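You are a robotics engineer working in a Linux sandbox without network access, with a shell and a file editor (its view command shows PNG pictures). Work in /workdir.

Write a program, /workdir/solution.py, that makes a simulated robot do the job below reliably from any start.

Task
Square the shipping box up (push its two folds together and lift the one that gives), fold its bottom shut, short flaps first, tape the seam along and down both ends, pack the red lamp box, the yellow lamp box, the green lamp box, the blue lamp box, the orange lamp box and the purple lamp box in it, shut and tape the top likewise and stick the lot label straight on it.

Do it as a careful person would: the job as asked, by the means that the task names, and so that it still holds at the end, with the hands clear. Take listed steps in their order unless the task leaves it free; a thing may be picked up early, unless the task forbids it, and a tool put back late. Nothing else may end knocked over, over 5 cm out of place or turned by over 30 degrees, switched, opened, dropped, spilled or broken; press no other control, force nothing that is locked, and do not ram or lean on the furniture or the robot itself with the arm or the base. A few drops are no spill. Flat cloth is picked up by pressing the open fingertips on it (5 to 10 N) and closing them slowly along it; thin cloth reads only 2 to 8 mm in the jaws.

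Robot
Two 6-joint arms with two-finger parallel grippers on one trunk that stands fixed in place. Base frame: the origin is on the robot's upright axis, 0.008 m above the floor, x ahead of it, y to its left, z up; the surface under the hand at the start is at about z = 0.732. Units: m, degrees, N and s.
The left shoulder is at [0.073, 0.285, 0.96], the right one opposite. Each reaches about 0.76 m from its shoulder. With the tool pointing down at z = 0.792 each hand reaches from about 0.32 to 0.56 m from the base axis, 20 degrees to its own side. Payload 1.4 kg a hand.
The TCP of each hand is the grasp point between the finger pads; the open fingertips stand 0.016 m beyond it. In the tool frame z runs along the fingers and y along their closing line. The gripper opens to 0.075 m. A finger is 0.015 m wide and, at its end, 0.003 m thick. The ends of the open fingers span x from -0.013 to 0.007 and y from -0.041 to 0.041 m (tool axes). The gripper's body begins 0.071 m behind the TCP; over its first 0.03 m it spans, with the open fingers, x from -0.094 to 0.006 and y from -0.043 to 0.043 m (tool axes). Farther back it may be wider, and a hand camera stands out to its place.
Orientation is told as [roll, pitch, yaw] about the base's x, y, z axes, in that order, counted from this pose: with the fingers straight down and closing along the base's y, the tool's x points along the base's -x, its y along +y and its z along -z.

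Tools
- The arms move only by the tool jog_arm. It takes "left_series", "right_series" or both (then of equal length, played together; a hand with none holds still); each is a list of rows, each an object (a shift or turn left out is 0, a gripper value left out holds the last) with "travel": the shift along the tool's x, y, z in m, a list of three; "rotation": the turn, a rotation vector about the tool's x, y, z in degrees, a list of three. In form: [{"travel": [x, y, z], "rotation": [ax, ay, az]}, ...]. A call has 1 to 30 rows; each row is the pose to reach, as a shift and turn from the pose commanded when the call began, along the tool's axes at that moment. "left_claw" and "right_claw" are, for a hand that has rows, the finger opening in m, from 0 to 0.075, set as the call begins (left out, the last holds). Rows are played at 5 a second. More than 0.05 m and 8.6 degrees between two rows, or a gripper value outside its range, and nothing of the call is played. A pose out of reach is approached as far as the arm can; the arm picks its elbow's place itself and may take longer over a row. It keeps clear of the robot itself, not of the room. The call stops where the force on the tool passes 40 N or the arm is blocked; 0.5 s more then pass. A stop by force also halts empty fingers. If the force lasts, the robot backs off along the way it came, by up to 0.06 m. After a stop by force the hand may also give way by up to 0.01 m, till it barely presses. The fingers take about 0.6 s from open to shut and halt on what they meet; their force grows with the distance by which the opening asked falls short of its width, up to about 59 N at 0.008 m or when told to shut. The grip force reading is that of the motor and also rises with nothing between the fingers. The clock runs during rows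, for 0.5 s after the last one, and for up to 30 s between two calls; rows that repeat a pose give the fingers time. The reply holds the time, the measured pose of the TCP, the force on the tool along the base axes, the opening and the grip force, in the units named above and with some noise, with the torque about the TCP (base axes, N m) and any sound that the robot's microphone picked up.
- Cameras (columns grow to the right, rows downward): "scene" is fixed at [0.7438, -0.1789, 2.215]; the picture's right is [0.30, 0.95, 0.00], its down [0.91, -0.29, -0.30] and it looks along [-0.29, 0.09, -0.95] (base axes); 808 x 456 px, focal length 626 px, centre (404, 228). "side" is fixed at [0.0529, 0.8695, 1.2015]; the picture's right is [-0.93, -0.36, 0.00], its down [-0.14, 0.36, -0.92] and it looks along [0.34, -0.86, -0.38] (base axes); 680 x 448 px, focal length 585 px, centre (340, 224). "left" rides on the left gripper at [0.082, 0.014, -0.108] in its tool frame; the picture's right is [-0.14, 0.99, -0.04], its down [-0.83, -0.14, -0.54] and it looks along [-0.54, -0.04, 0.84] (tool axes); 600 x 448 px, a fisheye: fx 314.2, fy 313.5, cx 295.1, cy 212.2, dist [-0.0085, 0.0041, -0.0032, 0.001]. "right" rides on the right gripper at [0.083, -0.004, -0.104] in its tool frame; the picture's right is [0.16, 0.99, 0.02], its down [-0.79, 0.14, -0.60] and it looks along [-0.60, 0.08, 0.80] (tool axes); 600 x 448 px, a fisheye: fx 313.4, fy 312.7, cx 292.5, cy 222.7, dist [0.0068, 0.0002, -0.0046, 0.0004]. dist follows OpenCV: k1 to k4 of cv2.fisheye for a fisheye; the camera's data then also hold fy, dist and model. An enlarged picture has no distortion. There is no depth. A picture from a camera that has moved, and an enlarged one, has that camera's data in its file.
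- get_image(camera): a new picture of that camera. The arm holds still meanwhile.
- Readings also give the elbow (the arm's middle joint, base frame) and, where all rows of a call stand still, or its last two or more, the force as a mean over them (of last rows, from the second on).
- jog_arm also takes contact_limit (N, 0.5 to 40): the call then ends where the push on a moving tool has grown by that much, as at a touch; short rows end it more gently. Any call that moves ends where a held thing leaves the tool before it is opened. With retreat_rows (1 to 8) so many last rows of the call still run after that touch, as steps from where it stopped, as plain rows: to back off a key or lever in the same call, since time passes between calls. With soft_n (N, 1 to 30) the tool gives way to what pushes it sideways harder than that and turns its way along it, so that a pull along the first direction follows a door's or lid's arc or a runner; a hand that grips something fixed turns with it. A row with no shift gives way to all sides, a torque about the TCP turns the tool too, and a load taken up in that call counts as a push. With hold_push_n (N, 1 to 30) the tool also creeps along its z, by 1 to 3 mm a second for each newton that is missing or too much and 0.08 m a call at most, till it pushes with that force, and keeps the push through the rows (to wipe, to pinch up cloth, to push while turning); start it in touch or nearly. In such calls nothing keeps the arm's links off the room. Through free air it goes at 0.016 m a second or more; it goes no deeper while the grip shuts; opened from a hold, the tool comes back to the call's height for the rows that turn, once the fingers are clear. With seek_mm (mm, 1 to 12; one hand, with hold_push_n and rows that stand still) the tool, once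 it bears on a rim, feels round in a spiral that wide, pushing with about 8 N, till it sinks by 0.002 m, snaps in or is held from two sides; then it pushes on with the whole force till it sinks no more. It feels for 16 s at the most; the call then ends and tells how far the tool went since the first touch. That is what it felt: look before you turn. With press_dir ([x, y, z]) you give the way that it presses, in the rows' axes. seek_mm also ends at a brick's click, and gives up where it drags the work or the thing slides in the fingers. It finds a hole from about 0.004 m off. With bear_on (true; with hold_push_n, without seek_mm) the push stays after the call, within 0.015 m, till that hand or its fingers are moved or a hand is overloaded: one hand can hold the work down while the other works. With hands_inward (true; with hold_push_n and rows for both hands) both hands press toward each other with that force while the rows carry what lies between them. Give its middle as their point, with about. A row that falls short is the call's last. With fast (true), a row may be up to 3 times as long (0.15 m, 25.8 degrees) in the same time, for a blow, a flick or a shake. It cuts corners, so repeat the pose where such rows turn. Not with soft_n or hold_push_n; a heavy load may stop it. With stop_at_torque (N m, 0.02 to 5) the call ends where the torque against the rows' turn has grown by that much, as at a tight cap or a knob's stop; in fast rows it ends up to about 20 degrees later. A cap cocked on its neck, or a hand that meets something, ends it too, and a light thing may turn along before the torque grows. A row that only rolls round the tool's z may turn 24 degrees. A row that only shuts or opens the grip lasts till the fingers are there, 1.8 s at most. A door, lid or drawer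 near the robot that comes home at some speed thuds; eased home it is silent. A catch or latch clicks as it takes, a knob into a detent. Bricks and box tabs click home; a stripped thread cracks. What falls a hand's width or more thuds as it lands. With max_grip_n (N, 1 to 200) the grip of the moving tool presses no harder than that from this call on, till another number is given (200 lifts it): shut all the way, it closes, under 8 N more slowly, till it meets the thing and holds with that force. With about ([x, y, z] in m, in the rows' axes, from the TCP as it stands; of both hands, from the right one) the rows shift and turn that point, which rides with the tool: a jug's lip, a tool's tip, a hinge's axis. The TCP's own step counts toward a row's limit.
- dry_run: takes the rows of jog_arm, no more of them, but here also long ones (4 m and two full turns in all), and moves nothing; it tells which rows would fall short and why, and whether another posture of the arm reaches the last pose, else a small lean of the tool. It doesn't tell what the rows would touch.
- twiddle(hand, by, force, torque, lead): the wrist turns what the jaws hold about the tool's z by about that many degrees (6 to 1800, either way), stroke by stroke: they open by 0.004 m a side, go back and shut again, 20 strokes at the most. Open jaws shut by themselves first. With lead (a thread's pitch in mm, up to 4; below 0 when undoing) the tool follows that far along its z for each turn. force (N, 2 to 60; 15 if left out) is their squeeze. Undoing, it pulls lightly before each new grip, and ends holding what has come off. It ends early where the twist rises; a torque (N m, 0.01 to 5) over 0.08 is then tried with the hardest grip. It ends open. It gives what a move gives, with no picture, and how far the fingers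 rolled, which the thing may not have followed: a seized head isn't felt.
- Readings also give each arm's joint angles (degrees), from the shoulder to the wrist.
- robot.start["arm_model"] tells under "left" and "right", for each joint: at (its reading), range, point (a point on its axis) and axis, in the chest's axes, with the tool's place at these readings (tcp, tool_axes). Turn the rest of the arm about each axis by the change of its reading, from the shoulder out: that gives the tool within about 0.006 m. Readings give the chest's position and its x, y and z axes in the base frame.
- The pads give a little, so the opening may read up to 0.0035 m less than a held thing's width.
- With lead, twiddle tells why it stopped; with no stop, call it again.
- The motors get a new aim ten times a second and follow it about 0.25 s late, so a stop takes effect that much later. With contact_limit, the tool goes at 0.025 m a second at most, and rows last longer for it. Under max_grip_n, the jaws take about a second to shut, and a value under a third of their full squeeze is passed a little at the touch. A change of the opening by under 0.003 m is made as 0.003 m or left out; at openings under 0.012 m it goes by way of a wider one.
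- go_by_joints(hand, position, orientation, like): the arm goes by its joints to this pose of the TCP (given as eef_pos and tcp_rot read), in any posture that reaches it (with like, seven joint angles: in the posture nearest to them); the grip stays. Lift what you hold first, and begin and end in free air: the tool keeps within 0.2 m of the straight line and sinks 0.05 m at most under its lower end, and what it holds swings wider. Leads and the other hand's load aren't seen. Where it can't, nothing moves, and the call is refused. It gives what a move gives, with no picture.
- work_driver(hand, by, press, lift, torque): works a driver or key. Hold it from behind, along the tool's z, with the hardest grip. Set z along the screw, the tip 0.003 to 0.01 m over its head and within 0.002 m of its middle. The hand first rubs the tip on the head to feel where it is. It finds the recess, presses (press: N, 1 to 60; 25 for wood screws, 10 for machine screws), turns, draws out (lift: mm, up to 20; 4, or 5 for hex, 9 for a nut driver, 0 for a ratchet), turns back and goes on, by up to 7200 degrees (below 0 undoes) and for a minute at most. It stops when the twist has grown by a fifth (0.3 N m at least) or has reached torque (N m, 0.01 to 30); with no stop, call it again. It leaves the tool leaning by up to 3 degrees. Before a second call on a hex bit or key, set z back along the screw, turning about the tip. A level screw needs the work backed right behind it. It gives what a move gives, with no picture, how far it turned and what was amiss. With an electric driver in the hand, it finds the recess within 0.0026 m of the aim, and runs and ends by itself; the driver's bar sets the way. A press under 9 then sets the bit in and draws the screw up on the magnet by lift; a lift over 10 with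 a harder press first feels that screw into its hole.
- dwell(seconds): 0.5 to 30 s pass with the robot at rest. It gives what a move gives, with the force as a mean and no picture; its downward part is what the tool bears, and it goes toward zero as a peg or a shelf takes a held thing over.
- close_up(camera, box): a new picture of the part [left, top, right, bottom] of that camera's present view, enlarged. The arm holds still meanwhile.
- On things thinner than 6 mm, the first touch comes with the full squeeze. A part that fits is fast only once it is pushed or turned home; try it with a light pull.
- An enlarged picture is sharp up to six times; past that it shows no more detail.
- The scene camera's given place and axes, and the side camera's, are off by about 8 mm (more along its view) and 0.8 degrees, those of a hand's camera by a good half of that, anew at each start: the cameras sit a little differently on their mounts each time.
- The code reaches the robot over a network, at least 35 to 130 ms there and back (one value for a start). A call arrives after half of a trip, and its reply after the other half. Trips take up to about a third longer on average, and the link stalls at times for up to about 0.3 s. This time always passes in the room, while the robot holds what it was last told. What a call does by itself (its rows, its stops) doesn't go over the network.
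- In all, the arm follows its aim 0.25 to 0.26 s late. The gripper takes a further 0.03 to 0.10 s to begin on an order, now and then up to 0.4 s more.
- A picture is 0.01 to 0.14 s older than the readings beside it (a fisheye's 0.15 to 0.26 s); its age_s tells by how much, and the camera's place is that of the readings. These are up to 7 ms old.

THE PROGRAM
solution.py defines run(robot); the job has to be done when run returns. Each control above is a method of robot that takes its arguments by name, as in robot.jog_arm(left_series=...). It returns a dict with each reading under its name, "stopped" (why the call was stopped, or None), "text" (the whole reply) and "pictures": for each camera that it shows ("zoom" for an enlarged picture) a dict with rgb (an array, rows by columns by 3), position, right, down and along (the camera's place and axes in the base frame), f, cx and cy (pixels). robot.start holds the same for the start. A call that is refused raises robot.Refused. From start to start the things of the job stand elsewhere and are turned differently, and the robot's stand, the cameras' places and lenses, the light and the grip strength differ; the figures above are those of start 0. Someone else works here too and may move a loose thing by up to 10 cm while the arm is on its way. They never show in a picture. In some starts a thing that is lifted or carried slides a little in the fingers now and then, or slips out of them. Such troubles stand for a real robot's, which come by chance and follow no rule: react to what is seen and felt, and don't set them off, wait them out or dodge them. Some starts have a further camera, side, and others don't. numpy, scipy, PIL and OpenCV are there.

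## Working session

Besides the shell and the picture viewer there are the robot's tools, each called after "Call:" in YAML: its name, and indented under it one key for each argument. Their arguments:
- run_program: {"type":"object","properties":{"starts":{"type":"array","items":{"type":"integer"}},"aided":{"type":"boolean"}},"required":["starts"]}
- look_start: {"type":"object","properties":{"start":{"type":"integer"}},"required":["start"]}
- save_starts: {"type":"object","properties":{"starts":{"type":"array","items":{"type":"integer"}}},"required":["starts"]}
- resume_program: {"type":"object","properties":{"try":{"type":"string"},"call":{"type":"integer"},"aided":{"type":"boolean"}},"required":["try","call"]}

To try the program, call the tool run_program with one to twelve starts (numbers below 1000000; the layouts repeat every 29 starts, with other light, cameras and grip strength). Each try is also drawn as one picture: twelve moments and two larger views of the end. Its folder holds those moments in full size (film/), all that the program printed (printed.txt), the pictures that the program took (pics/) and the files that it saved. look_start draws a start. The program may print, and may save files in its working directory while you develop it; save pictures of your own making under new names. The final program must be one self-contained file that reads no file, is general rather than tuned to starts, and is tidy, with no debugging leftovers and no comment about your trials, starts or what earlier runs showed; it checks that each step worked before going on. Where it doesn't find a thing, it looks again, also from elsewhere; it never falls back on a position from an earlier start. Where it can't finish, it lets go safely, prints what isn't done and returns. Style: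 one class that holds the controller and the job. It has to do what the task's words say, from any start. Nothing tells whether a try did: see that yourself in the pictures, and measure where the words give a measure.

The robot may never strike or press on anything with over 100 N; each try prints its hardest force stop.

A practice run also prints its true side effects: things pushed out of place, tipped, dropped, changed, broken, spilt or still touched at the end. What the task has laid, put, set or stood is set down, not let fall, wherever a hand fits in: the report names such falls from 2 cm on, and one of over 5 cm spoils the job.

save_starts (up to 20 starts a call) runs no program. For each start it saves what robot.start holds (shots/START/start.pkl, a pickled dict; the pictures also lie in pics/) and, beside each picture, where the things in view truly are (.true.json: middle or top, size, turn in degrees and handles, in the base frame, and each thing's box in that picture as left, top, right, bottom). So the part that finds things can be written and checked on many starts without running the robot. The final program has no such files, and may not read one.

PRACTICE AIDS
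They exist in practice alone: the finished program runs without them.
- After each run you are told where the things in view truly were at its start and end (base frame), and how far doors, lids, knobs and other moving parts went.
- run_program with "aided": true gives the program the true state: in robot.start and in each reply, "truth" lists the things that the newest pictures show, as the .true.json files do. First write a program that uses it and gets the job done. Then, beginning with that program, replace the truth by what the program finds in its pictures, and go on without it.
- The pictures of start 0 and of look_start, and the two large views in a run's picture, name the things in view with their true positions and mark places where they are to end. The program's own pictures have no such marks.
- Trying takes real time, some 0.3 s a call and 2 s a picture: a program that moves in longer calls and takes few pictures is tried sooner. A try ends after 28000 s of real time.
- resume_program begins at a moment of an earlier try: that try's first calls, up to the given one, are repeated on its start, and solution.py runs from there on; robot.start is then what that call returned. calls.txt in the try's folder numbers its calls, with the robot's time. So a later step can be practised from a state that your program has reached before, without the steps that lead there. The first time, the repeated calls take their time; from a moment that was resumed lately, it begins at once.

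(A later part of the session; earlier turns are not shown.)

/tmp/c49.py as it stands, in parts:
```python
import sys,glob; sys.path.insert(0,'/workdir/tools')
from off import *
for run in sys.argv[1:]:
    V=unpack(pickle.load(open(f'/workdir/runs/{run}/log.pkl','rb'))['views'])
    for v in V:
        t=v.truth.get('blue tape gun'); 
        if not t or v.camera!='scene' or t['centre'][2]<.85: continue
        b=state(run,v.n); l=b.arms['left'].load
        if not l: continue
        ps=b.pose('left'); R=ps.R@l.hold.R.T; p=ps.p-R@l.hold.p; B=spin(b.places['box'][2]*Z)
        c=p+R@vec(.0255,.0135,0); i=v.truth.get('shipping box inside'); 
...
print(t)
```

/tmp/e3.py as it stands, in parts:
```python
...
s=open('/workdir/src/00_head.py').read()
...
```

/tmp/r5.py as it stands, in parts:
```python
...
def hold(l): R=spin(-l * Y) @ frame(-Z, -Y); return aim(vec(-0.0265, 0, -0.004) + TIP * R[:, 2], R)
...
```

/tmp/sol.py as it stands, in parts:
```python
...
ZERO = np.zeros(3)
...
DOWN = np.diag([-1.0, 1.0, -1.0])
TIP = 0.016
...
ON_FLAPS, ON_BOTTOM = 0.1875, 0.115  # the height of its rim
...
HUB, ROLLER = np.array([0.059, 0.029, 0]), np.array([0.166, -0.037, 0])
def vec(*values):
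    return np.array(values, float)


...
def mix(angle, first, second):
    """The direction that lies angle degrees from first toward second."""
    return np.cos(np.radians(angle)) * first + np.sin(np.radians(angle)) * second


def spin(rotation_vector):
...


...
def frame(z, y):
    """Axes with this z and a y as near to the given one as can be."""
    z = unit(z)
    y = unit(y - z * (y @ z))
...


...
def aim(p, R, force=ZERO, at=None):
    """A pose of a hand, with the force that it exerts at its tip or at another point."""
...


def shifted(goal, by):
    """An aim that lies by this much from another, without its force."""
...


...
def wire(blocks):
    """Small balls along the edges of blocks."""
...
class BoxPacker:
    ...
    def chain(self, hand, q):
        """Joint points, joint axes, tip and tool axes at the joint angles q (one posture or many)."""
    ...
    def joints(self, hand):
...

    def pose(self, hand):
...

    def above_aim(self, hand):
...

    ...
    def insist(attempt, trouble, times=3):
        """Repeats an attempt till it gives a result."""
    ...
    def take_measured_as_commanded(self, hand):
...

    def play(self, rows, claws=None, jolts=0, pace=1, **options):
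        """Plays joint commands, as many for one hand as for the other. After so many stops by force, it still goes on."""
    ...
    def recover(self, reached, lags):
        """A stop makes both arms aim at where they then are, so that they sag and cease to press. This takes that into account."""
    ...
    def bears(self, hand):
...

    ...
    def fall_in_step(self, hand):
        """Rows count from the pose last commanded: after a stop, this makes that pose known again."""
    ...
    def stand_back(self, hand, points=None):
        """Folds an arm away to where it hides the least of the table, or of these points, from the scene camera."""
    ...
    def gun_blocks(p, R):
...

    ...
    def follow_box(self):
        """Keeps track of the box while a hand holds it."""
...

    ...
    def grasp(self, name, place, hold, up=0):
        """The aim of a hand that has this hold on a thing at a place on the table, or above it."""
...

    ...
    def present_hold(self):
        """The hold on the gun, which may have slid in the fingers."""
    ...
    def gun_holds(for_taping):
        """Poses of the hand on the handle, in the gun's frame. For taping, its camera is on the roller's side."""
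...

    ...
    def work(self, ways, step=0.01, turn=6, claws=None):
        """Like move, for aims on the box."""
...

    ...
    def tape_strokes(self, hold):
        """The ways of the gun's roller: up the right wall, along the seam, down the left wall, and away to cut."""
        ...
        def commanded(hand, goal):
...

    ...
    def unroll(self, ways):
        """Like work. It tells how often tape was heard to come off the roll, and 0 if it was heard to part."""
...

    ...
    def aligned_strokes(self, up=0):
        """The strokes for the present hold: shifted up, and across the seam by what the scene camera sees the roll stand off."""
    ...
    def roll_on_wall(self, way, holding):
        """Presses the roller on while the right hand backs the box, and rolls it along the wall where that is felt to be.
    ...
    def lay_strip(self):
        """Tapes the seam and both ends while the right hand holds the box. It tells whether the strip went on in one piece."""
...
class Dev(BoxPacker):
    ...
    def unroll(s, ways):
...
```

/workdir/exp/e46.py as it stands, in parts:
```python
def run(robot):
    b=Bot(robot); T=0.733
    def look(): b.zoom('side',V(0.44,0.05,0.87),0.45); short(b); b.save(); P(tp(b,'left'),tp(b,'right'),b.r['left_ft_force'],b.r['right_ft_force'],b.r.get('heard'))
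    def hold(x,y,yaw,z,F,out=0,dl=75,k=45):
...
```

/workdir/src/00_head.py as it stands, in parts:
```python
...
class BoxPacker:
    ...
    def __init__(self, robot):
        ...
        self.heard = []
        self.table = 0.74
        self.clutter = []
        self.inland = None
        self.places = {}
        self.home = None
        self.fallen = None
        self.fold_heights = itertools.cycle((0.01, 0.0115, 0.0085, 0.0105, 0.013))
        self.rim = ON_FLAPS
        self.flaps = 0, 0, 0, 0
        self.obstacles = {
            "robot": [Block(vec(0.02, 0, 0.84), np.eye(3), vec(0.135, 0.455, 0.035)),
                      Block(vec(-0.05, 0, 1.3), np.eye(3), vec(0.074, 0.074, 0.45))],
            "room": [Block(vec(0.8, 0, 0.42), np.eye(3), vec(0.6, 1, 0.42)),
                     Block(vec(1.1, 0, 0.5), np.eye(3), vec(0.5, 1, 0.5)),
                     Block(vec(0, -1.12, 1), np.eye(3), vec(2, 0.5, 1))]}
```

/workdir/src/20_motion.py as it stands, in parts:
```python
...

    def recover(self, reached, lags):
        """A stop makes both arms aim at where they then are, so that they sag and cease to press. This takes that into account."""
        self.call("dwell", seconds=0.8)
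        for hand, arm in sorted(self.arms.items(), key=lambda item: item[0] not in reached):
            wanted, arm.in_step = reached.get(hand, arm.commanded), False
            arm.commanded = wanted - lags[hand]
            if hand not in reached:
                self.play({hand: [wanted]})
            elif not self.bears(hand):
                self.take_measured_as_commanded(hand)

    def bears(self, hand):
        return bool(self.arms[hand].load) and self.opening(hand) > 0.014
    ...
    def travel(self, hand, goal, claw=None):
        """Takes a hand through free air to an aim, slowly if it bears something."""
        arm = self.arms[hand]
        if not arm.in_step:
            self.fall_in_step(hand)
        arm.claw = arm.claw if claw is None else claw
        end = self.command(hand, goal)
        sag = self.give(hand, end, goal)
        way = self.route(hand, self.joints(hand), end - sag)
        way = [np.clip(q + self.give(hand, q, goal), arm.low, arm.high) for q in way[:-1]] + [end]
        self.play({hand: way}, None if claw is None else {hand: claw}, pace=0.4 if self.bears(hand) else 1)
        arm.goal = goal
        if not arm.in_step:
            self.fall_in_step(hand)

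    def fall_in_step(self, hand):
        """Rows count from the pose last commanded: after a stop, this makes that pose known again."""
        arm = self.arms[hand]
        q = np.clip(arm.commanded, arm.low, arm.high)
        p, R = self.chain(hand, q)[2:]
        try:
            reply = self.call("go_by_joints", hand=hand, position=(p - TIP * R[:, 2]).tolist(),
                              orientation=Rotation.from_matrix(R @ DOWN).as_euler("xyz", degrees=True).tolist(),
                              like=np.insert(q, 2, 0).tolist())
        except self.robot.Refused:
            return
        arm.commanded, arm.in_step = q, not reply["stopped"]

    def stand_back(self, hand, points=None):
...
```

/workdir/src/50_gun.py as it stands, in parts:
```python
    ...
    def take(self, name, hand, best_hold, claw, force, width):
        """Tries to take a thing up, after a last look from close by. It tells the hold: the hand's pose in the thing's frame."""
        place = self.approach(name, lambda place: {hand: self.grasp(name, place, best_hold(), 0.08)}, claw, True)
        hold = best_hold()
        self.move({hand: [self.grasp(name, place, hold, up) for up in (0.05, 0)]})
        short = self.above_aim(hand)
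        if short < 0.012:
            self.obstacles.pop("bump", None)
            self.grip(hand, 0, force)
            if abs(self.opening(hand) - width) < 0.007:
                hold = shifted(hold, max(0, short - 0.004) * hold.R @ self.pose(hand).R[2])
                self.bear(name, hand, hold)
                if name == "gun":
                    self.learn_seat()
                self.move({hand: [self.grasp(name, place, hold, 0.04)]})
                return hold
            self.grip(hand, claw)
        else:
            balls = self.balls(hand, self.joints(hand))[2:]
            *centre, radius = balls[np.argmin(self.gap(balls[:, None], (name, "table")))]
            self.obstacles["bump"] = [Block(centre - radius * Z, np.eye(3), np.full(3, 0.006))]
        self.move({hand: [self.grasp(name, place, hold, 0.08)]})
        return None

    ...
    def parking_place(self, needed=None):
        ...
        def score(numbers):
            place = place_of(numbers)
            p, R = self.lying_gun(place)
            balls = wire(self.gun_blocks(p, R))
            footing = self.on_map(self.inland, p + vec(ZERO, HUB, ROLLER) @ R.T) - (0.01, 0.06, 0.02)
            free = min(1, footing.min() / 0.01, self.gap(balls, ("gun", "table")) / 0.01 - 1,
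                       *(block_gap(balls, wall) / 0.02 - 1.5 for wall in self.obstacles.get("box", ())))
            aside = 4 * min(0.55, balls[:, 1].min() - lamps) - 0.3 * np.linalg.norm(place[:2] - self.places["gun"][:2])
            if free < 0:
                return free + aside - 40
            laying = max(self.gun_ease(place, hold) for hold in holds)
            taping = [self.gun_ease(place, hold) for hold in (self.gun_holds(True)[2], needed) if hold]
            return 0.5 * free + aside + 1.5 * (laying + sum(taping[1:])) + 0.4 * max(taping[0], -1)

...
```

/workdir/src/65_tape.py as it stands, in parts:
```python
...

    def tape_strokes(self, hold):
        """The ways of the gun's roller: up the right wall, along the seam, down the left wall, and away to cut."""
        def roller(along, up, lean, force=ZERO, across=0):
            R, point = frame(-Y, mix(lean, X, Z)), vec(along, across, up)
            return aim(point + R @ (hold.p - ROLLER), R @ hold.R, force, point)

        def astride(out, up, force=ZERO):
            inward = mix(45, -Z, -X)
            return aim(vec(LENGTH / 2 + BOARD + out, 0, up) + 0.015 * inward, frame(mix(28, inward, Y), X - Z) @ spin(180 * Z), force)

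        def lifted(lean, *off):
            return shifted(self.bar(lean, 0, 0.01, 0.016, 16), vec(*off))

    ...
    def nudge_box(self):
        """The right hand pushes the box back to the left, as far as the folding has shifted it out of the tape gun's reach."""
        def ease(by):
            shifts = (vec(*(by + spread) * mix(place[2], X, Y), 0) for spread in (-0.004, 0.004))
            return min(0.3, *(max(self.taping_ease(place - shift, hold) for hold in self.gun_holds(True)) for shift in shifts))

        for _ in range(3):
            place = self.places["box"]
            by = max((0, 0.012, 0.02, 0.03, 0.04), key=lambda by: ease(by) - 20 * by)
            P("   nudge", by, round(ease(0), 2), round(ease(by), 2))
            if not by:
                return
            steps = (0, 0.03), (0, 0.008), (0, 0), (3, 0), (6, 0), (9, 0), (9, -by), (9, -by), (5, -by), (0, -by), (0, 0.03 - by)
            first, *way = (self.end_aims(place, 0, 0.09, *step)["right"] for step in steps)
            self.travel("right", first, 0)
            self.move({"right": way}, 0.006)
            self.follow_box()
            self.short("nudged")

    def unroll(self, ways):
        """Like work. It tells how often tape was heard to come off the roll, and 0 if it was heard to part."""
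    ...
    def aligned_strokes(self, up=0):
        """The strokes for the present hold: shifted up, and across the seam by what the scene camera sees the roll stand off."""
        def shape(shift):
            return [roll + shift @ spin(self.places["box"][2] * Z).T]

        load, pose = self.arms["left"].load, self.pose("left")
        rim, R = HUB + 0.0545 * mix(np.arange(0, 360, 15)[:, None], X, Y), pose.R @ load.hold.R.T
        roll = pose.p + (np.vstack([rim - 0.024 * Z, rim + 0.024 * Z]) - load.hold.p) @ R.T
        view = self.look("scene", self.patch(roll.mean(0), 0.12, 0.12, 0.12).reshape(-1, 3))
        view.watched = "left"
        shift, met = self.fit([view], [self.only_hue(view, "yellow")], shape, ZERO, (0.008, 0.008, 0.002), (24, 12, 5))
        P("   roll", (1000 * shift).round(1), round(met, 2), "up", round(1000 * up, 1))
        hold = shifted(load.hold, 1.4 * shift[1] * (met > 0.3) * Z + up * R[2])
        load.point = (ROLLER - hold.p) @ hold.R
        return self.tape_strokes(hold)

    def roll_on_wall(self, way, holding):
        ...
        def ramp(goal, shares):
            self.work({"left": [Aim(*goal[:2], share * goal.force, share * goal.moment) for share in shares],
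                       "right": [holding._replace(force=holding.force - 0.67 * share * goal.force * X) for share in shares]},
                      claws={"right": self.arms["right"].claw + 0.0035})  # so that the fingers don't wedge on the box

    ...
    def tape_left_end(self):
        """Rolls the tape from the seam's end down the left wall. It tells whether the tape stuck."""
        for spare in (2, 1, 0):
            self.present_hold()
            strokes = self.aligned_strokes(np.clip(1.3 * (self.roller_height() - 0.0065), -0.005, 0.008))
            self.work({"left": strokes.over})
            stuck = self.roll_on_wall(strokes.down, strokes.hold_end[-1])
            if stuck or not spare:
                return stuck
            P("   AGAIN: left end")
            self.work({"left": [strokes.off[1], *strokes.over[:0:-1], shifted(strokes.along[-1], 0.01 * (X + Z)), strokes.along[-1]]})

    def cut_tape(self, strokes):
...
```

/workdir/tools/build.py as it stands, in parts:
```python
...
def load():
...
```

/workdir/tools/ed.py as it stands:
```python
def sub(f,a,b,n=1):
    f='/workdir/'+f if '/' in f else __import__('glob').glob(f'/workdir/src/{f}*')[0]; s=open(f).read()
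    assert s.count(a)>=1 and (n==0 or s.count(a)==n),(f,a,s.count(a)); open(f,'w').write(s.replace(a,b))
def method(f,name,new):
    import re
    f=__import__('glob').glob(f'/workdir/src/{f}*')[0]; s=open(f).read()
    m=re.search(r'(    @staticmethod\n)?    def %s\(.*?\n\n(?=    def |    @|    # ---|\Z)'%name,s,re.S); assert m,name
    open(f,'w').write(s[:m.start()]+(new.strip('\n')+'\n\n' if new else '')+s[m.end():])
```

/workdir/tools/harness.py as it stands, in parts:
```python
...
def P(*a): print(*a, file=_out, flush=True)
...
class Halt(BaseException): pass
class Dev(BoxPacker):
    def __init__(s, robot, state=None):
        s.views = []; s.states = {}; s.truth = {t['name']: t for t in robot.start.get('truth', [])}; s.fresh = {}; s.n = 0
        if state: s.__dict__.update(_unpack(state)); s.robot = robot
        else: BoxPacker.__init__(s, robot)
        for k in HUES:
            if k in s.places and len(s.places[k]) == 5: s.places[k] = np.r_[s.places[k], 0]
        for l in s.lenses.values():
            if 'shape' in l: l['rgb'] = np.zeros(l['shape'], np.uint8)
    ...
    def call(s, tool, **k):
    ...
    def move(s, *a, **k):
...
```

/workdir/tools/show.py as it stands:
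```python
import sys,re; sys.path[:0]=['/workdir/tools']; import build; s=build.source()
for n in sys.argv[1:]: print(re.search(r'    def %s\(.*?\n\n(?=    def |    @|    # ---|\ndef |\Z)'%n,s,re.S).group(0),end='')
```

```bash
cd /workdir; cat > /tmp/e1.py <<'E'
import sys; sys.path.insert(0,'/workdir/tools')
from ed import *
sub('50','''        self.move({hand: [self.grasp(name, place, hold, up) for up in (0.05, 0)]})
        short = self.above_aim(hand)
        if short < 0.012:
''','''        goal = self.grasp(name, place, hold)
        self.move({hand: [shifted(goal, 0.05 * Z), goal]})
        if self.above_aim(hand) > 0.007:
            self.move({hand: [shifted(goal, max(-0.012, 0.003 - self.above_aim(hand)) * Z)]})
        short = self.pose(hand).p[2] - goal.p[2]
        if short < 0.011:
''')
sub('50','''            balls = wire(self.gun_blocks(p, R))
''','''            balls = wire(self.gun_blocks(p, R) + self.gun_blocks(p + 0.03 * Z, R))
''')
sub('00','''        self.rim = ON_FLAPS
''','''        self.firmness = 1
        self.rim = ON_FLAPS
''')
sub('65','R @ hold.R, force, point)','R @ hold.R, self.firmness * force, point)')
sub('65','''        self.follow_box()
        P("   AGAIN: right end")
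''','''        self.follow_box()
        self.firmness = min(1.4, self.firmness + 0.2)
        P("   AGAIN: right end")
''')
sub('65','''            P("   AGAIN: left end")
''','''            P("   AGAIN: left end")
            self.firmness = min(1.4, self.firmness + 0.2)
''')
E
./py /tmp/e1.py; sed -i 's/^class Dev(BoxPacker):/class Dev(BoxPacker):\n    firmness = 1/' tools/harness.py; ./py tools/show.py note label_block gun_blocks | head -60
cat > dev/d64.py <<'E'
def main(s):
    arm=s.arms['right']
    def rep(t): P(t,s.n,s.pose('right').p,s.reply['right_ft_force'],s.reply['clock'],arm.in_step)
    s.stand_back('left'); rep('start'); want=arm.commanded.copy(); goal=arm.goal
    s.play({'right':[s.joints('right')]}); s.call('dwell',seconds=.8); rep('relaxed')
    arm.commanded=want; arm.in_step=False; s.fall_in_step('right'); P(s.reply['text'][:300]); rep('gbj'); s.call('dwell',seconds=.8); rep('dwell')
    s.follow_box(); s.short('after')
    P(s.lay_strip()); s.short('taped')
E
cd tools; ../py dev.py d64 133_start187 169
```

```text
    def note(self, name, place):
        """Keeps a thing's place in mind, also as an obstacle."""
        self.places[name] = place
        if name == "carton":
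            self.obstacles[name] = self.lying_carton(*place)
        elif name == "box":
            self.obstacles[name] = self.standing_box(place)
        elif name == "gun":
            self.obstacles[name] = self.gun_blocks(*self.lying_gun(place))
        elif name == "label":
            self.obstacles[name] = [self.label_block(place)]
            if place[3] < ON_BOTTOM - 0.02:
                self.obstacles["feeder"] = [self.feeder_block(place)]
        else:
            self.obstacles[name] = [self.lamp_block(place)]
        return place

    def label_block(self, place):
        return Block(vec(*place[:2], self.table + place[3]), spin(place[2] * Z), LABEL / 2)

    def gun_blocks(p, R):
        parts = [HANDLE, Block(vec(0.138, -0.008, 0), spin(-35 * Z), vec(0.055, 0.022, GUN_HALF)),
                 Block(HUB, np.eye(3), vec(0.055, 0.04, GUN_HALF)), Block(HUB, np.eye(3), vec(0.04, 0.055, GUN_HALF))]
        return [Block(p + R @ part.centre, R @ part.R, part.half) for part in parts]

/workdir/runs/133_start187 169
```

Call:
resume_program:
  try: "133_start187"
  call: 169
  aided: true

```text
start 187: the program ran to its end; ended at 511 s after 73 calls; force stops 0; side effects: none; picture: runs/134_start187/film.png
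truly, at the start (base frame, m): shipping box middle [0.492, 0.159, 0.733], turned -84.0 degrees; red lamp box middle [0.411, -0.474, 0.772], turned -100.0 degrees; shipping box inside top [0.443, 0.154, 0.81], turned -84.0 degrees; yellow lamp box middle [0.412, -0.155, 0.772], turned -158.0 degrees; green lamp box middle [0.445, -0.269, 0.772], turned -144.0 degrees; blue lamp box middle [0.621, -0.353, 0.772], turned -103.0 degrees; orange lamp box middle [0.554, -0.19, 0.772], turned 78.0 degrees; purple lamp box middle [0.459, -0.352, 0.772], turned -163.0 degrees; lot label middle [0.495, 0.534, 0.806], turned -66.0 degrees; shipping box back bottom flap middle [0.414, 0.0, 0.742], turned to 0.0 degrees (shut 90.0, open 0.0); shipping box front bottom flap middle [0.399, 0.149, 0.733], turned to 0.0 degrees (shut 90.0, open 0.0); shipping box left bottom flap middle [0.399, 0.185, 0.74], turned to 0.0 degrees (shut 90.0, open 0.0); shipping box right bottom flap middle [0.422, -0.034, 0.736], turned to -0.0 degrees (shut 90.0, open 0.0); shipping box back wall middle [0.508, 0.01, 0.742], turned to 178.0 degrees (shut 90.0, open 0.0); shipping box left wall middle [0.488, 0.194, 0.74], turned to 2.0 degrees (shut 90.0, open 0.0); shipping box back top flap middle [0.601, 0.02, 0.742], turned to 0.0 degrees (shut 90.0, open 0.0)
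truly, at the end (base frame, m): shipping box middle [0.337, 0.043, 0.863], turned -66.0 degrees; red lamp box middle [0.411, -0.474, 0.772], turned -100.0 degrees; shipping box inside top [0.406, 0.074, 0.912], turned -66.0 degrees; yellow lamp box middle [0.412, -0.155, 0.772], turned -158.0 degrees; green lamp box middle [0.445, -0.269, 0.772], turned -144.0 degrees; blue lamp box middle [0.621, -0.353, 0.772], turned -103.0 degrees; orange lamp box middle [0.554, -0.19, 0.772], turned 78.0 degrees; purple lamp box middle [0.459, -0.352, 0.772], turned -163.0 degrees; lot label middle [0.495, 0.534, 0.806], turned -66.0 degrees; blue tape gun middle [0.357, 0.522, 0.76], turned 121.0 degrees; label feeder middle [0.53, 0.55, 0.769], turned -66.0 degrees; packing tape roll middle [0.669, 0.583, 0.754], turned -85.0 degrees; shipping box left wall middle [0.362, 0.173, 0.863], turned to 87.4 degrees (shut 90.0, open 0.0); shipping box left top flap middle [0.362, 0.173, 0.773], turned to 0.2 degrees (shut 90.0, open 0.0); shipping box left bottom flap middle [0.376, 0.138, 0.915], turned to 90.0 degrees (shut 90.0, open 0.0); shipping box back wall middle [0.479, 0.1, 0.863], turned to 92.6 degrees (shut 90.0, open 0.0)
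truly, parts that move: shipping box back bottom flap turns from 90 (shut) to 0 (open) degrees: 0 at the start, -4.8 to 90.3 on the way, 90.2 at the end; shipping box front bottom flap turns from 90 (shut) to 0 (open) degrees: 0 at the start, -5.8 to 90.3 on the way, 90.3 at the end; shipping box left bottom flap turns from 90 (shut) to 0 (open) degrees: 0 at the start, 0 to 109.5 on the way, 90 at the end; shipping box right bottom flap turns from 90 (shut) to 0 (open) degrees: -0 at the start, -0 to 109 on the way, 90 at the end; shipping box back wall turns from 90 (shut) to 0 (open) degrees: 178 at the start, 45 to 178 on the way, 92.6 at the end; shipping box left wall turns from 90 (shut) to 0 (open) degrees: 2 at the start, 2 to 135 on the way, 87.4 at the end; shipping box back top flap turns from 90 (shut) to 0 (open) degrees: 0 at the start, -1.3 to 0.8 on the way, 0.7 at the end; shipping box left top flap turns from 90 (shut) to 0 (open) degrees: 0 at the start, 0 to 0.3 on the way, 0.2 at the end
```

```bash
cd /workdir; cat runs/134*/out.txt | cut -c1-200
```

```text
start 170 [0.4332 0.0593 0.9158] [0.2, -0.1, 16.3] 370.2 True
relaxed 172 [0.4389 0.0635 0.9361] [0.2, 0.7, 2.2] 372.9 True
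clock: 373.9
left_eef_pos: [0.225, 0.3931, 1.0402]
left_tcp_rot: [-0.1, -20.2, 29.6]
left_ft_force: [1.1, -0.2, 0.9]
left_ft_torque: [-0.01, -0.04, -0.02]
left_gripper_width: 0.0
left_grasp_force: 45.2
left_joint angles: [-29.5, -24.8, 0.0, 109.8, 74.8, 89.9, 0.1]
left_elbow: [-0.0189, 0.2549, 1.2]

gbj 173 [0.4345 0.0581 0.916 ] [-0.4, 2.0, 16.4] 373.9 True
dwell 174 [0.4335 0.0589 0.9161] [0.8, 0.9, 17.3] 375.2 True
   box [  0.406   0.071 -66.028  88.181  90.     89.884  89.493  89.792] 0.95
  [175] after T: [0.336, 0.04, 0.863] -65.0 90 in [0.406, 0.072, 0.912] th [92.6, 87.4] bb=90 fb=87 lb=90 rb=90
   box [  0.406   0.071 -65.974  88.118  90.     89.881  89.483  89.885] 0.95
   taping ease 0.21685327336493956 -0.9271838545667874
   gun ease 1.0
   box [  0.408   0.072 -65.549  87.488  90.     89.951  89.484  89.774] 1.01
   seat [ 0.0002  0.0002 -0.     -0.0738 -0.7175 -0.1124] 0.9
   roll [-3.8  1.9  0. ] 0.41 up 0
   press [1. 1. 1.] [ 7. -1. -4.] 1
 -43 -50 -52 -51 -41R -33 -24 -16R -6 11R 6RRRRRR   box [  0.408   0.072 -65.85   87.574  90.     89.931  89.601  89.866] 0.99
   seat [-0.0003 -0.     -0.0001 -0.027  -0.0137  0.1284] 0.87
   roll [-1.3 -5.3 -1.1] 0.68 up -0.3
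   press [3. 2. 7.] [ 1. -3. -2.] 12
 -16 -11R -24R -32 -42R -50 -58[231] !! heard: snap
[236] reach (travel) -33.3 left [-15.  42.  25. 118. 110. -75.]
   seat [ 0.     -0.     -0.0001 -0.0155  0.1631  0.7573] 0.8
   miss 0.005649362380851564
True
  [242] taped T: [0.337, 0.043, 0.863] -66.0 90 in [0.406, 0.074, 0.912] th [87.4, 92.6] lb=90 lt=0

== [242] t=511.1 end
```

```bash
cd /workdir; cat > dev/d65.py <<'E'
def main(s):
    P(s.lay_strip(), s.firmness); s.short('taped')
    s.firmness=1.4
    P(s.lay_strip(), s.firmness); s.short('taped')
E
cd tools; ../py dev.py d65 133_start187 169
```

```text
/workdir/runs/133_start187 169
```

Call:
resume_program:
  try: "133_start187"
  call: 169
  aided: true

```text
start 187: the program ran to its end; ended at 686 s after 170 calls; force stops 0; side effects: small carton back bottom is still touched; picture: runs/135_start187/film.png
truly, at the start (base frame, m): shipping box middle [0.492, 0.159, 0.733], turned -84.0 degrees; red lamp box middle [0.411, -0.474, 0.772], turned -100.0 degrees; shipping box inside top [0.443, 0.154, 0.81], turned -84.0 degrees; yellow lamp box middle [0.412, -0.155, 0.772], turned -158.0 degrees; green lamp box middle [0.445, -0.269, 0.772], turned -144.0 degrees; blue lamp box middle [0.621, -0.353, 0.772], turned -103.0 degrees; orange lamp box middle [0.554, -0.19, 0.772], turned 78.0 degrees; purple lamp box middle [0.459, -0.352, 0.772], turned -163.0 degrees; lot label middle [0.495, 0.534, 0.806], turned -66.0 degrees; shipping box back bottom flap middle [0.414, 0.0, 0.742], turned to 0.0 degrees (shut 90.0, open 0.0); shipping box front bottom flap middle [0.399, 0.149, 0.733], turned to 0.0 degrees (shut 90.0, open 0.0); shipping box left bottom flap middle [0.399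, 0.185, 0.74], turned to 0.0 degrees (shut 90.0, open 0.0); shipping box right bottom flap middle [0.422, -0.034, 0.736], turned to -0.0 degrees (shut 90.0, open 0.0); shipping box back wall middle [0.508, 0.01, 0.742], turned to 178.0 degrees (shut 90.0, open 0.0); shipping box left wall middle [0.488, 0.194, 0.74], turned to 2.0 degrees (shut 90.0, open 0.0); shipping box back top flap middle [0.601, 0.02, 0.742], turned to 0.0 degrees (shut 90.0, open 0.0)
truly, at the end (base frame, m): shipping box middle [0.345, 0.05, 0.863], turned -66.0 degrees; red lamp box middle [0.411, -0.474, 0.772], turned -100.0 degrees; shipping box inside top [0.415, 0.081, 0.912], turned -66.0 degrees; yellow lamp box middle [0.412, -0.155, 0.772], turned -158.0 degrees; green lamp box middle [0.445, -0.269, 0.772], turned -144.0 degrees; blue lamp box middle [0.621, -0.353, 0.772], turned -103.0 degrees; orange lamp box middle [0.554, -0.19, 0.772], turned 78.0 degrees; purple lamp box middle [0.459, -0.352, 0.772], turned -163.0 degrees; lot label middle [0.495, 0.534, 0.806], turned -66.0 degrees; shipping box back bottom flap middle [0.453, 0.091, 0.918], turned to 90.3 degrees (shut 90.0, open 0.0); shipping box front bottom flap middle [0.38, 0.066, 0.918], turned to 90.1 degrees (shut 90.0, open 0.0); shipping box right bottom flap middle [0.448, 0.012, 0.914], turned to 90.0 degrees (shut 90.0, open 0.0); shipping box left bottom flap middle [0.385, 0.145, 0.914], turned to 90.0 degrees (shut 90.0, open 0.0); shipping box back wall middle [0.488, 0.106, 0.863], turned to 92.6 degrees (shut 90.0, open 0.0); blue tape gun middle [0.358, 0.542, 0.76], turned 110.0 degrees; shipping box right wall middle [0.462, -0.024, 0.863], turned to 87.4 degrees (shut 90.0, open 0.0)
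truly, parts that move: shipping box back bottom flap turns from 90 (shut) to 0 (open) degrees: 0 at the start, 0 to 90.3 on the way, 90.3 at the end; shipping box front bottom flap turns from 90 (shut) to 0 (open) degrees: 0 at the start, 0 to 90.3 on the way, 90.1 at the end; shipping box left bottom flap turns from 90 (shut) to 0 (open) degrees: 0 at the start, 0 to 90 on the way, 90 at the end; shipping box right bottom flap turns from 90 (shut) to 0 (open) degrees: -0 at the start, -0 to 90 on the way, 90 at the end; shipping box back wall turns from 90 (shut) to 0 (open) degrees: 178 at the start, 92.6 to 178 on the way, 92.6 at the end; shipping box left wall turns from 90 (shut) to 0 (open) degrees: 2 at the start, 2 to 87.4 on the way, 87.4 at the end; shipping box back top flap turns from 90 (shut) to 0 (open) degrees: 0 at the start, 0 to 0 on the way, 0 at the end; shipping box right wall turns from 90 (shut) to 0 (open) degrees: 87.4 at the start, 87.4 to 87.4 on the way, 87.4 at the end
```

```bash
cd /workdir; cat runs/135*/out.txt | cut -c1-200
```

```text
   box [  0.407   0.072 -65.77   87.949  90.     89.953  89.473  89.757] 0.99
   taping ease 0.25054555693616654 -0.9271838545667874
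   gun ease 1.0
   box [  0.409   0.073 -65.889  88.098  90.     89.955  89.403  89.572] 0.99
   seat [ 0.0054  0.0003  0.0001 -0.066  -3.8798  0.0762] 0.89
   seat [ 0.0094  0.0005  0.0001 -0.1014 -9.7635  0.4369] 0.68
   miss 0.007988825565191204
   AGAIN: the tape gun doesn't stay seated in the fingers
   seat [ 0.0002  0.0001 -0.     -0.0307 -0.5721 -0.0389] 0.88
   roll [-3.6  3.2  0.1] 0.4 up 0
   press [2. 0. 2.] [ 7. -2. -4.] 1
 -42 -50 -52 -51 -43 -35 -29 -16 -8[222] !! heard: snap
   box [  0.412   0.073 -65.897  87.629  90.     90.     89.555  89.665] 1.0
   AGAIN: right end
   seat [ 0.0004  0.0002 -0.     -0.0692 -0.5421 -0.4878] 0.93
   roll [-3.3  3.1  0.1] 0.4 up 0
   press [-1.  1.  1.] [ 9. -3. -3.] 2
 -43 -50R -52 -51 -43 -34 -26 -15 -2R 9 9 9 9 9 9R 4RRRRR   box [  0.409   0.074 -66.01   87.716  90.     89.953  89.469  89.943] 1.0
   seat [-0.0001  0.     -0.0001 -0.      0.0989  0.1971] 0.85
   roll [-2.1 -3.5 -0.9] 0.65 up -2.5
   press [4. 0. 6.] [-1. -5. -2.] 12
 -16 -12R -26R -34R -42 -52 -60[269] !! heard: snap
[274] reach (travel) -23.8 left [-16.  34.  39. 109. 111. -81.]
   seat [ 0.0001 -0.0001 -0.0001  0.1027  0.6392  0.9   ] 0.79
   miss 0.004769194501096141
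True 1.2
  [280] taped T: [0.337, 0.044, 0.863] -65.0 90 in [0.407, 0.076, 0.912] th [87.4, 92.6] lb=90 lt=0
   box [  0.408   0.074 -65.758  87.45   90.     89.913  89.814  89.81 ] 0.9
   taping ease 0.05458173968897621 -0.8660254037844387
   gun ease 1.0
[283] reach (travel) -28.2 right [-45.  -1.  46. 115.  90.   1.]
   box [  0.409   0.075 -65.998  87.705  90.     89.906  89.427  89.688] 0.94
   seat [ 0.0004  0.0002  0.      0.0508 -0.6321 -0.2346] 0.82
   roll [-4.1  5.   0. ] 0.38 up 0
   press [-6. -1.  1.] [ 4. -3. -4.] 15
 -43 -45 -48 -48 -44 -35 -27 -17 -8   box [  0.412   0.077 -66.216  87.876  90.     90.     89.579  89.773] 0.99
   AGAIN: right end
   seat [ 0.0006  0.0001  0.0001  0.1363 -0.5491 -0.966 ] 0.89
   roll [-2.7  5.8 -0. ] 0.4 up 0
   press [-7. -0. -1.] [ 6. -3. -3.] 15
 -45 -46 -48 -47 -43 -35 -25 -17 -9   box [  0.415   0.079 -66.431  87.882  90.     90.     89.581  89.867] 0.97
   AGAIN: right end
   seat [ 0.0003  0.0001  0.0001  0.1048 -0.     -0.3623] 0.72
   miss 0.006132116049385017
False 1.4
  [339] taped T: [0.345, 0.05, 0.863] -66.0 90 in [0.415, 0.081, 0.912] th [92.6, 87.4] bb=90 fb=90 lb=90 rb=90

== [339] t=686.2 end
```

```bash
cd /workdir; ./py tools/show.py on_box work follow_box standing_box | head -70; cat > dev/d66.py <<'E'
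def main(s):
    s.stand_back('left'); s.follow_box(); hold=s.gun_holds(True)[1]
    st=s.tape_strokes(hold); s.work({'right':st.hold}); s.follow_box()
    s.insist(partial(s.bring_gun, hold), "x", 5)
    for yaw,acr,lean,f in ((0,0,0,1),(3,0,0,1),(-3,0,0,1),(0,.006,0,1),(0,-.006,0,1),(0,0,5,1),(0,0,-5,1),(0,0,0,1),(0,0,0,1.4)):
        s.firmness=f; s.present_hold(); st=s.aligned_strokes(); pt=s.arms['left'].load.point
        def mod(g):
            c=g.p+g.R@pt; Q=spin(yaw*Z)@spin(-lean*Y); c2=c+acr*Y
            return aim(c2-Q@g.R@pt,Q@g.R,g.force,c2)
        P('\nTEST',yaw,acr,lean,f)
        s.work({'left':[mod(g) for g in st.start]}); s.roll_on_wall([mod(g) for g in st.up],st.hold[-1])
        s.work({"left": [shifted(st.across[1], 0.04 * Z), st.across[2]]}, 0.015); s.follow_box()
E
cd tools; ../py dev.py d66 133_start187 169
```

```text
    def on_box(self, goal, place=None):
        """An aim that is given from the middle of the box's rim, in the base frame."""
        place = self.places["box"] if place is None else place
        R = spin(place[2] * Z)
        return Aim(vec(*place[:2], self.table + self.rim) + R @ goal.p, *(R @ part for part in goal[1:]))

    def work(self, ways, step=0.01, turn=6, claws=None):
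        """Like move, for aims on the box."""
        self.move({hand: [self.on_box(goal) for goal in way] for hand, way in ways.items()}, step, turn, claws)

    def follow_box(self):
        """Keeps track of the box while a hand holds it."""
        place = self.places["box"]
        area = self.patch(vec(*place[:2], self.table + 0.1), 0.2, 0.2, 0.2).reshape(-1, 3)
        seen = self.spot_box(self.look("scene", area), place, 0.07)
        self.note("box", place if seen is None else seen)

    def standing_box(self, place, flaps=None):
        """The squared carton, which stands on its open flaps or on its shut bottom."""
        centre = vec(*place[:2], self.table + self.rim - HEIGHT / 2)
        return self.carton(centre, spin(place[2] * Z), place[3], self.flaps if flaps is None else flaps, [90 * (self.rim == ON_BOTTOM)] * 4)

/workdir/runs/133_start187 169
```

Call:
resume_program:
  try: "133_start187"
  call: 169
  aided: true

```text
start 187: the program ran to its end; ended at 561 s after 151 calls; force stops 0; side effects: small carton back bottom is still touched; sc gun is still touched; picture: runs/136_start187/film.png
truly, at the start (base frame, m): shipping box middle [0.492, 0.159, 0.733], turned -84.0 degrees; red lamp box middle [0.411, -0.474, 0.772], turned -100.0 degrees; shipping box inside top [0.443, 0.154, 0.81], turned -84.0 degrees; yellow lamp box middle [0.412, -0.155, 0.772], turned -158.0 degrees; green lamp box middle [0.445, -0.269, 0.772], turned -144.0 degrees; blue lamp box middle [0.621, -0.353, 0.772], turned -103.0 degrees; orange lamp box middle [0.554, -0.19, 0.772], turned 78.0 degrees; purple lamp box middle [0.459, -0.352, 0.772], turned -163.0 degrees; lot label middle [0.495, 0.534, 0.806], turned -66.0 degrees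; shipping box back bottom flap middle [0.414, 0.0, 0.742], turned to 0.0 degrees (shut 90.0, open 0.0); shipping box front bottom flap middle [0.399, 0.149, 0.733], turned to 0.0 degrees (shut 90.0, open 0.0); shipping box left bottom flap middle [0.399, 0.185, 0.74], turned to 0.0 degrees (shut 90.0, open 0.0); shipping box right bottom flap middle [0.422, -0.034, 0.736], turned to -0.0 degrees (shut 90.0, open 0.0); shipping box back wall middle [0.508, 0.01, 0.742], turned to 178.0 degrees (shut 90.0, open 0.0); shipping box left wall middle [0.488, 0.194, 0.74], turned to 2.0 degrees (shut 90.0, open 0.0); shipping box back top flap middle [0.601, 0.02, 0.742], turned to 0.0 degrees (shut 90.0, open 0.0)
truly, at the end (base frame, m): shipping box middle [0.368, 0.097, 0.863], turned -71.0 degrees; red lamp box middle [0.411, -0.474, 0.772], turned -100.0 degrees; shipping box inside top [0.442, 0.122, 0.91], turned -71.0 degrees; yellow lamp box middle [0.412, -0.155, 0.772], turned -158.0 degrees; green lamp box middle [0.445, -0.269, 0.772], turned -144.0 degrees; blue lamp box middle [0.621, -0.353, 0.772], turned -103.0 degrees; orange lamp box middle [0.554, -0.19, 0.772], turned 78.0 degrees; purple lamp box middle [0.459, -0.352, 0.772], turned -163.0 degrees; lot label middle [0.495, 0.534, 0.806], turned -66.0 degrees; shipping box right bottom flap middle [0.469, 0.05, 0.912], turned to 90.0 degrees (shut 90.0, open 0.0); shipping box back bottom flap middle [0.481, 0.129, 0.915], turned to 90.3 degrees (shut 90.0, open 0.0); shipping box front bottom flap middle [0.406, 0.11, 0.918], turned to 89.6 degrees (shut 90.0, open 0.0); blue tape gun middle [0.472, -0.019, 1.062], turned -75.0 degrees; shipping box right wall middle [0.478, 0.013, 0.861], turned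 to 87.4 degrees (shut 90.0, open 0.0); shipping box back wall middle [0.515, 0.141, 0.859], turned to 92.6 degrees (shut 90.0, open 0.0); shipping box left bottom flap middle [0.418, 0.188, 0.913], turned to 90.0 degrees (shut 90.0, open 0.0)
truly, parts that move: shipping box back bottom flap turns from 90 (shut) to 0 (open) degrees: 0 at the start, 0 to 90.3 on the way, 90.3 at the end; shipping box front bottom flap turns from 90 (shut) to 0 (open) degrees: 0 at the start, 0 to 89.6 on the way, 89.6 at the end; shipping box left bottom flap turns from 90 (shut) to 0 (open) degrees: 0 at the start, 0 to 90 on the way, 90 at the end; shipping box right bottom flap turns from 90 (shut) to 0 (open) degrees: -0 at the start, -0 to 90 on the way, 90 at the end; shipping box back wall turns from 90 (shut) to 0 (open) degrees: 178 at the start, 92.6 to 178 on the way, 92.6 at the end; shipping box left wall turns from 90 (shut) to 0 (open) degrees: 2 at the start, 2 to 87.4 on the way, 87.4 at the end; shipping box back top flap turns from 90 (shut) to 0 (open) degrees: 0 at the start, 0 to 0 on the way, 0 at the end; shipping box right wall turns from 90 (shut) to 0 (open) degrees: 87.4 at the start, 87.4 to 87.4 on the way, 87.4 at the end
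```

```bash
cd /workdir; grep -v 'seat\|^$' runs/136*/out.txt | cut -c1-200; ./py /tmp/c49.py 136_start187 | cut -c1-150
```

```text
   box [  0.407   0.072 -65.769  87.947  90.     89.953  89.473  89.758] 0.99
   box [  0.409   0.073 -65.972  88.066  90.     89.934  89.404  89.57 ] 0.99
   roll [-3.2  3.9  0.1] 0.4 up 0
TEST 0 0 0 1
   press [ 0. -1.  2.] [ 7. -2. -4.] 1
 -42 -50 -52 -51 -41 -34 -26 -16 -7[202] !! heard: snap
   box [  0.412   0.074 -66.05   88.12   90.     90.     89.531  89.562] 1.0
   roll [-3.   4.4  0. ] 0.4 up 0
TEST 3 0 0 1
[207] reach -2.4 left [ 56.  49.  24.  76. 154.  72.]
   press [-1.  1.  1.] [ 9. -3. -3.] 2
 -42 -44 -48 -48 -44 -33 -25 -17 -7[219] !! heard: snap
   box [  0.414   0.076 -66.354  87.807  90.     90.     89.502  89.751] 1.02
   roll [-2.5  4.3  0. ] 0.4 up 0
TEST -3 0 0 1
   press [-0.  1.  1.] [12. -3. -3.] 2
 -43 -51 -59R -53 -43 -31R -24 -20 -5[236] !! heard: snap
   box [  0.417   0.078 -66.576  87.848  90.     90.     89.541  89.647] 1.01
   roll [-2.6  4.7  0.1] 0.42 up 0
TEST 0 0.006 0 1
   press [-2.  2.  3.] [13. -2. -3.] 7
 -42R -49 -51 -49 -42R -34 -24 -16R -7[253] !! heard: snap
   box [  0.422   0.083 -66.703  87.768  90.     90.     89.544  89.717] 1.01
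   roll [-2.7  4.6  0.1] 0.4 up 0
TEST 0 -0.006 0 1
   press [-3.  1.  0.] [16. -2. -4.] 10
 -43 -50 -55 -51 -42 -33 -24 -16 -7   box [  0.428   0.088 -66.791  87.576  90.     90.     89.537  89.718] 0.99
   roll [-2.5  4.8  0.1] 0.4 up 0
TEST 0 0 5 1
   press [-2.  0.  2.] [18. -4. -4.] 10
 -42 -45 -49 -48 -42 -36 -27 -16 -6   box [  0.432   0.095 -66.972  87.863  90.     90.     89.537  89.773] 1.0
   roll [-2.4  5.   0. ] 0.4 up 0
TEST 0 0 -5 1
[292] reach -3.4 left [ 53.  50.  23.  68. 152.  58.]
   press [-7.  0. -1.] [19. -4. -3.] 10
 -45 -50 -56 -51 -43 -35 -25 -17 -7   box [  0.436   0.107 -68.962  87.615  90.     90.     89.531  89.617] 1.0
   roll [-2.8  5.3  0. ] 0.4 up 0
TEST 0 0 0 1
   press [-8. -0. -2.] [20. -2. -3.] 10
 -45 -49 -55 -53 -45 -35 -27 -18 -9[320] REFUSED jog_arm 0.07600000000000004 is not a number from 0 to 0.075
ABORT orst = (0,); BoxPacker.move(s, *a, **k); s.mark()
                    ~~~~~~~~~~~~~~^^^^^^^^^^^^
  File "solution.py", line 488, in move
    self.play({hand: [self.command(hand, row) for row in rows[hand]] for hand in ways}, claws, 2)
    ~~~~~~~~~^^^^^^^^^^^^^^^^^^^^^^^^^^^^^^^^^^^^^^^^^^^^^^^^^^^^^^^^^^^^^^^^^^^^^^^^^^^^^^^^^^^^
  File "solution.py", line 434, in play
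    reply = self.call("jog_arm", **arguments, **options)
  File "solution.py", line 2236, in call
    try: r = BoxPacker.call(s, tool, **k)
             ~~~~~~~~~~~~~~^^^^^^^^^^^^^^
  File "solution.py", line 386, in call
    reply = getattr(self.robot, tool)(**arguments)
           ~~~~~~~~~~~~^^
Refused: 0.07600000000000004 is not a number from 0 to 0.075
== [320] t=561.1 end
136_start187 189 true-est [4. 0. 1.] roller [151.   5.   4.] box err [-0.  2. -5.] yaw -67.0 -66 -66.0 tilt 90 axis [ 0.007 -1.    -0.018]
136_start187 203 true-est [5. 1. 1.] roller [151.  -3.   7.] box err [-2.  4. -5.] yaw -69.0 -66 -66.0 tilt 89 axis [ 0.006 -1.    -0.004]
136_start187 206 true-est [5. 1. 2.] roller [151.  -6.   6.] box err [-2.  1. -5.] yaw -69.0 -66 -66.0 tilt 89 axis [ 0.006 -1.    -0.002]
136_start187 220 true-est [5. 2. 2.] roller [151.  -5.   6.] box err [-3.  4. -5.] yaw -69.0 -66 -66.0 tilt 89 axis [ 0.006 -1.    -0.003]
136_start187 223 true-est [6. 1. 2.] roller [152.  -7.   6.] box err [-2.  1. -5.] yaw -69.0 -66 -66.0 tilt 89 axis [ 0.01  -1.    -0.003]
136_start187 237 true-est [5. 1. 2.] roller [149.  -5.   7.] box err [-2.  5. -5.] yaw -70.0 -66 -66.0 tilt 89 axis [ 0.007 -1.     0.001]
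136_start187 240 true-est [5. 1. 2.] roller [150.  -9.   7.] box err [-1.  1. -5.] yaw -70.0 -67 -66.0 tilt 89 axis [ 0.012 -1.     0.   ]
136_start187 254 true-est [4. 2. 3.] roller [149.  -6.   6.] box err [-3.  8. -5.] yaw -70.0 -67 -66.0 tilt 89 axis [ 0.007 -1.    -0.   ]
136_start187 257 true-est [5. 2. 2.] roller [150. -12.   7.] box err [-1.  2. -5.] yaw -70.0 -67 -66.0 tilt 89 axis [ 0.008 -1.    -0.001]
136_start187 271 true-est [5. 1. 2.] roller [149.  -5.   6.] box err [-3.  9. -6.] yaw -70.0 -67 -66.0 tilt 89 axis [ 0.006 -1.    -0.003]
136_start187 274 true-est [5. 1. 2.] roller [150. -13.   6.] box err [-2.  2. -6.] yaw -70.0 -67 -66.0 tilt 89 axis [ 0.005 -1.    -0.002]
136_start187 288 true-est [5. 1. 2.] roller [150.  -6.   4.] box err [-6.  8. -7.] yaw -70.0 -67 -67.0 tilt 89 axis [ 0.005 -1.    -0.001]
136_start187 291 true-est [5. 2. 2.] roller [153. -11.   5.] box err [-3.  2. -7.] yaw -70.0 -67 -67.0 tilt 89 axis [ 0.008 -1.    -0.001]
136_start187 305 true-est [5. 1. 3.] roller [150.  -6.   7.] box err [-9. 11. -6.] yaw -70.0 -67 -68.0 tilt 89 axis [ 0.003 -1.    -0.003]
136_start187 308 true-est [5. 1. 3.] roller [157.  -9.   7.] box err [-2.  2. -6.] yaw -70.0 -69 -68.0 tilt 89 axis [ 0.035 -0.999 -0.001]
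{'name': 'blue tape gun', 'centre': [0.483, -0.04, 1.076], 'size': [0.307, 0.125, 0.058], 'yaw': -70.0, 'tilt': 89, 'foot_top_z': [0.909, 1.242], 'han
```

```bash
cd /workdir; cat > /tmp/e2.py <<'E'
import sys; sys.path.insert(0,'/workdir/tools')
from ed import *
sub('65','''    def tape_strokes(self, hold):
        """The ways of the gun's roller: up the right wall, along the seam, down the left wall, and away to cut."""
        def roller(along, up, lean, force=ZERO, across=0):
            R, point = frame(-Y, mix(lean, X, Z)), vec(along, across, up)
''','''    def tape_strokes(self, hold, skew=0):
        """The ways of the gun's roller: up the right wall, along the seam, down the left wall, and away to cut.

        It is to lie flat on the end walls, which may stand askew.
        """
        def roller(along, up, lean, force=ZERO, across=0):
            R, point = spin(skew * (up < 0) * Z) @ frame(-Y, mix(lean, X, Z)), vec(along, across, up)
''')
sub('65','''        load.point = (ROLLER - hold.p) @ hold.R
        return self.tape_strokes(hold)
''','''        load.point = (ROLLER - hold.p) @ hold.R
        return self.tape_strokes(hold, self.places["box"][3] - 90)
''')
sub('65','''claws={"right": self.arms["right"].claw + 0.0035})''','''claws={"right": min(0.06, self.arms["right"].claw + 0.0035)})''')
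sub('65','''            for _ in range(3):
                stuck = any(self.unroll({"left": [goal._replace(p=goal.p - aside * Y) for goal in way]})''','''            for across in (0, 0.004, -0.004):
                stuck = any(self.unroll({"left": [goal._replace(p=goal.p + (across - aside) * Y) for goal in way]})''')
method('20','recover','''    def recover(self, reached, lags):
        """A stop makes both arms aim at where they then are, so that they sag and cease to press. This takes that into account."""
        self.call("dwell", seconds=0.8)
        for hand, arm in self.arms.items():
            arm.in_step = False
            if hand in reached:
                arm.commanded = reached[hand] - lags[hand]
                if not self.bears(hand):
                    self.take_measured_as_commanded(hand)
            elif not any(self.fall_in_step(hand) for _ in range(2)):
                self.take_measured_as_commanded(hand)
''')
method('20','fall_in_step','''    def fall_in_step(self, hand):
        """Rows count from the pose last commanded: after a stop, this makes that pose known again. It tells whether it did."""
        arm = self.arms[hand]
        if not arm.in_step:
            q = np.clip(arm.commanded, arm.low, arm.high)
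            p, R = self.chain(hand, q)[2:]
            with suppress(self.robot.Refused):
                reply = self.call("go_by_joints", hand=hand, position=(p - TIP * R[:, 2]).tolist(),
                                  orientation=Rotation.from_matrix(R @ DOWN).as_euler("xyz", degrees=True).tolist(),
                                  like=np.insert(q, 2, 0).tolist())
                arm.commanded, arm.in_step = q, not reply["stopped"]
        return arm.in_step
''')
sub('20','''        if not arm.in_step:
            self.fall_in_step(hand)
''','''        self.fall_in_step(hand)
''',0)
E
./py /tmp/e2.py; cat > dev/d67.py <<'E'
def main(s):
    global PEEK_ENDS
    def skip():
        g=s.arms['left'].goal; s.move({'left':[shifted(g,.12*Z)]}); st=s.tape_strokes(s.arms['left'].load.hold)
        s.work({'left':[shifted(st.over[2],.05*Z-.02*X),shifted(st.over[3],-.02*X),st.off[1]]}); return False
    s.tape_left_end=skip; s.cut_tape=lambda st:s.work({'left':st.off[1:]+st.cut}) or True
    PEEK_ENDS=True
    P(s.lay_strip(), s.firmness); s.short('taped')
    del s.tape_left_end, s.cut_tape
    P(s.lay_strip(), s.firmness); s.short('taped')
E
cd tools; ../py dev.py d67 133_start187 169
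```

```text
/workdir/runs/133_start187 169
```

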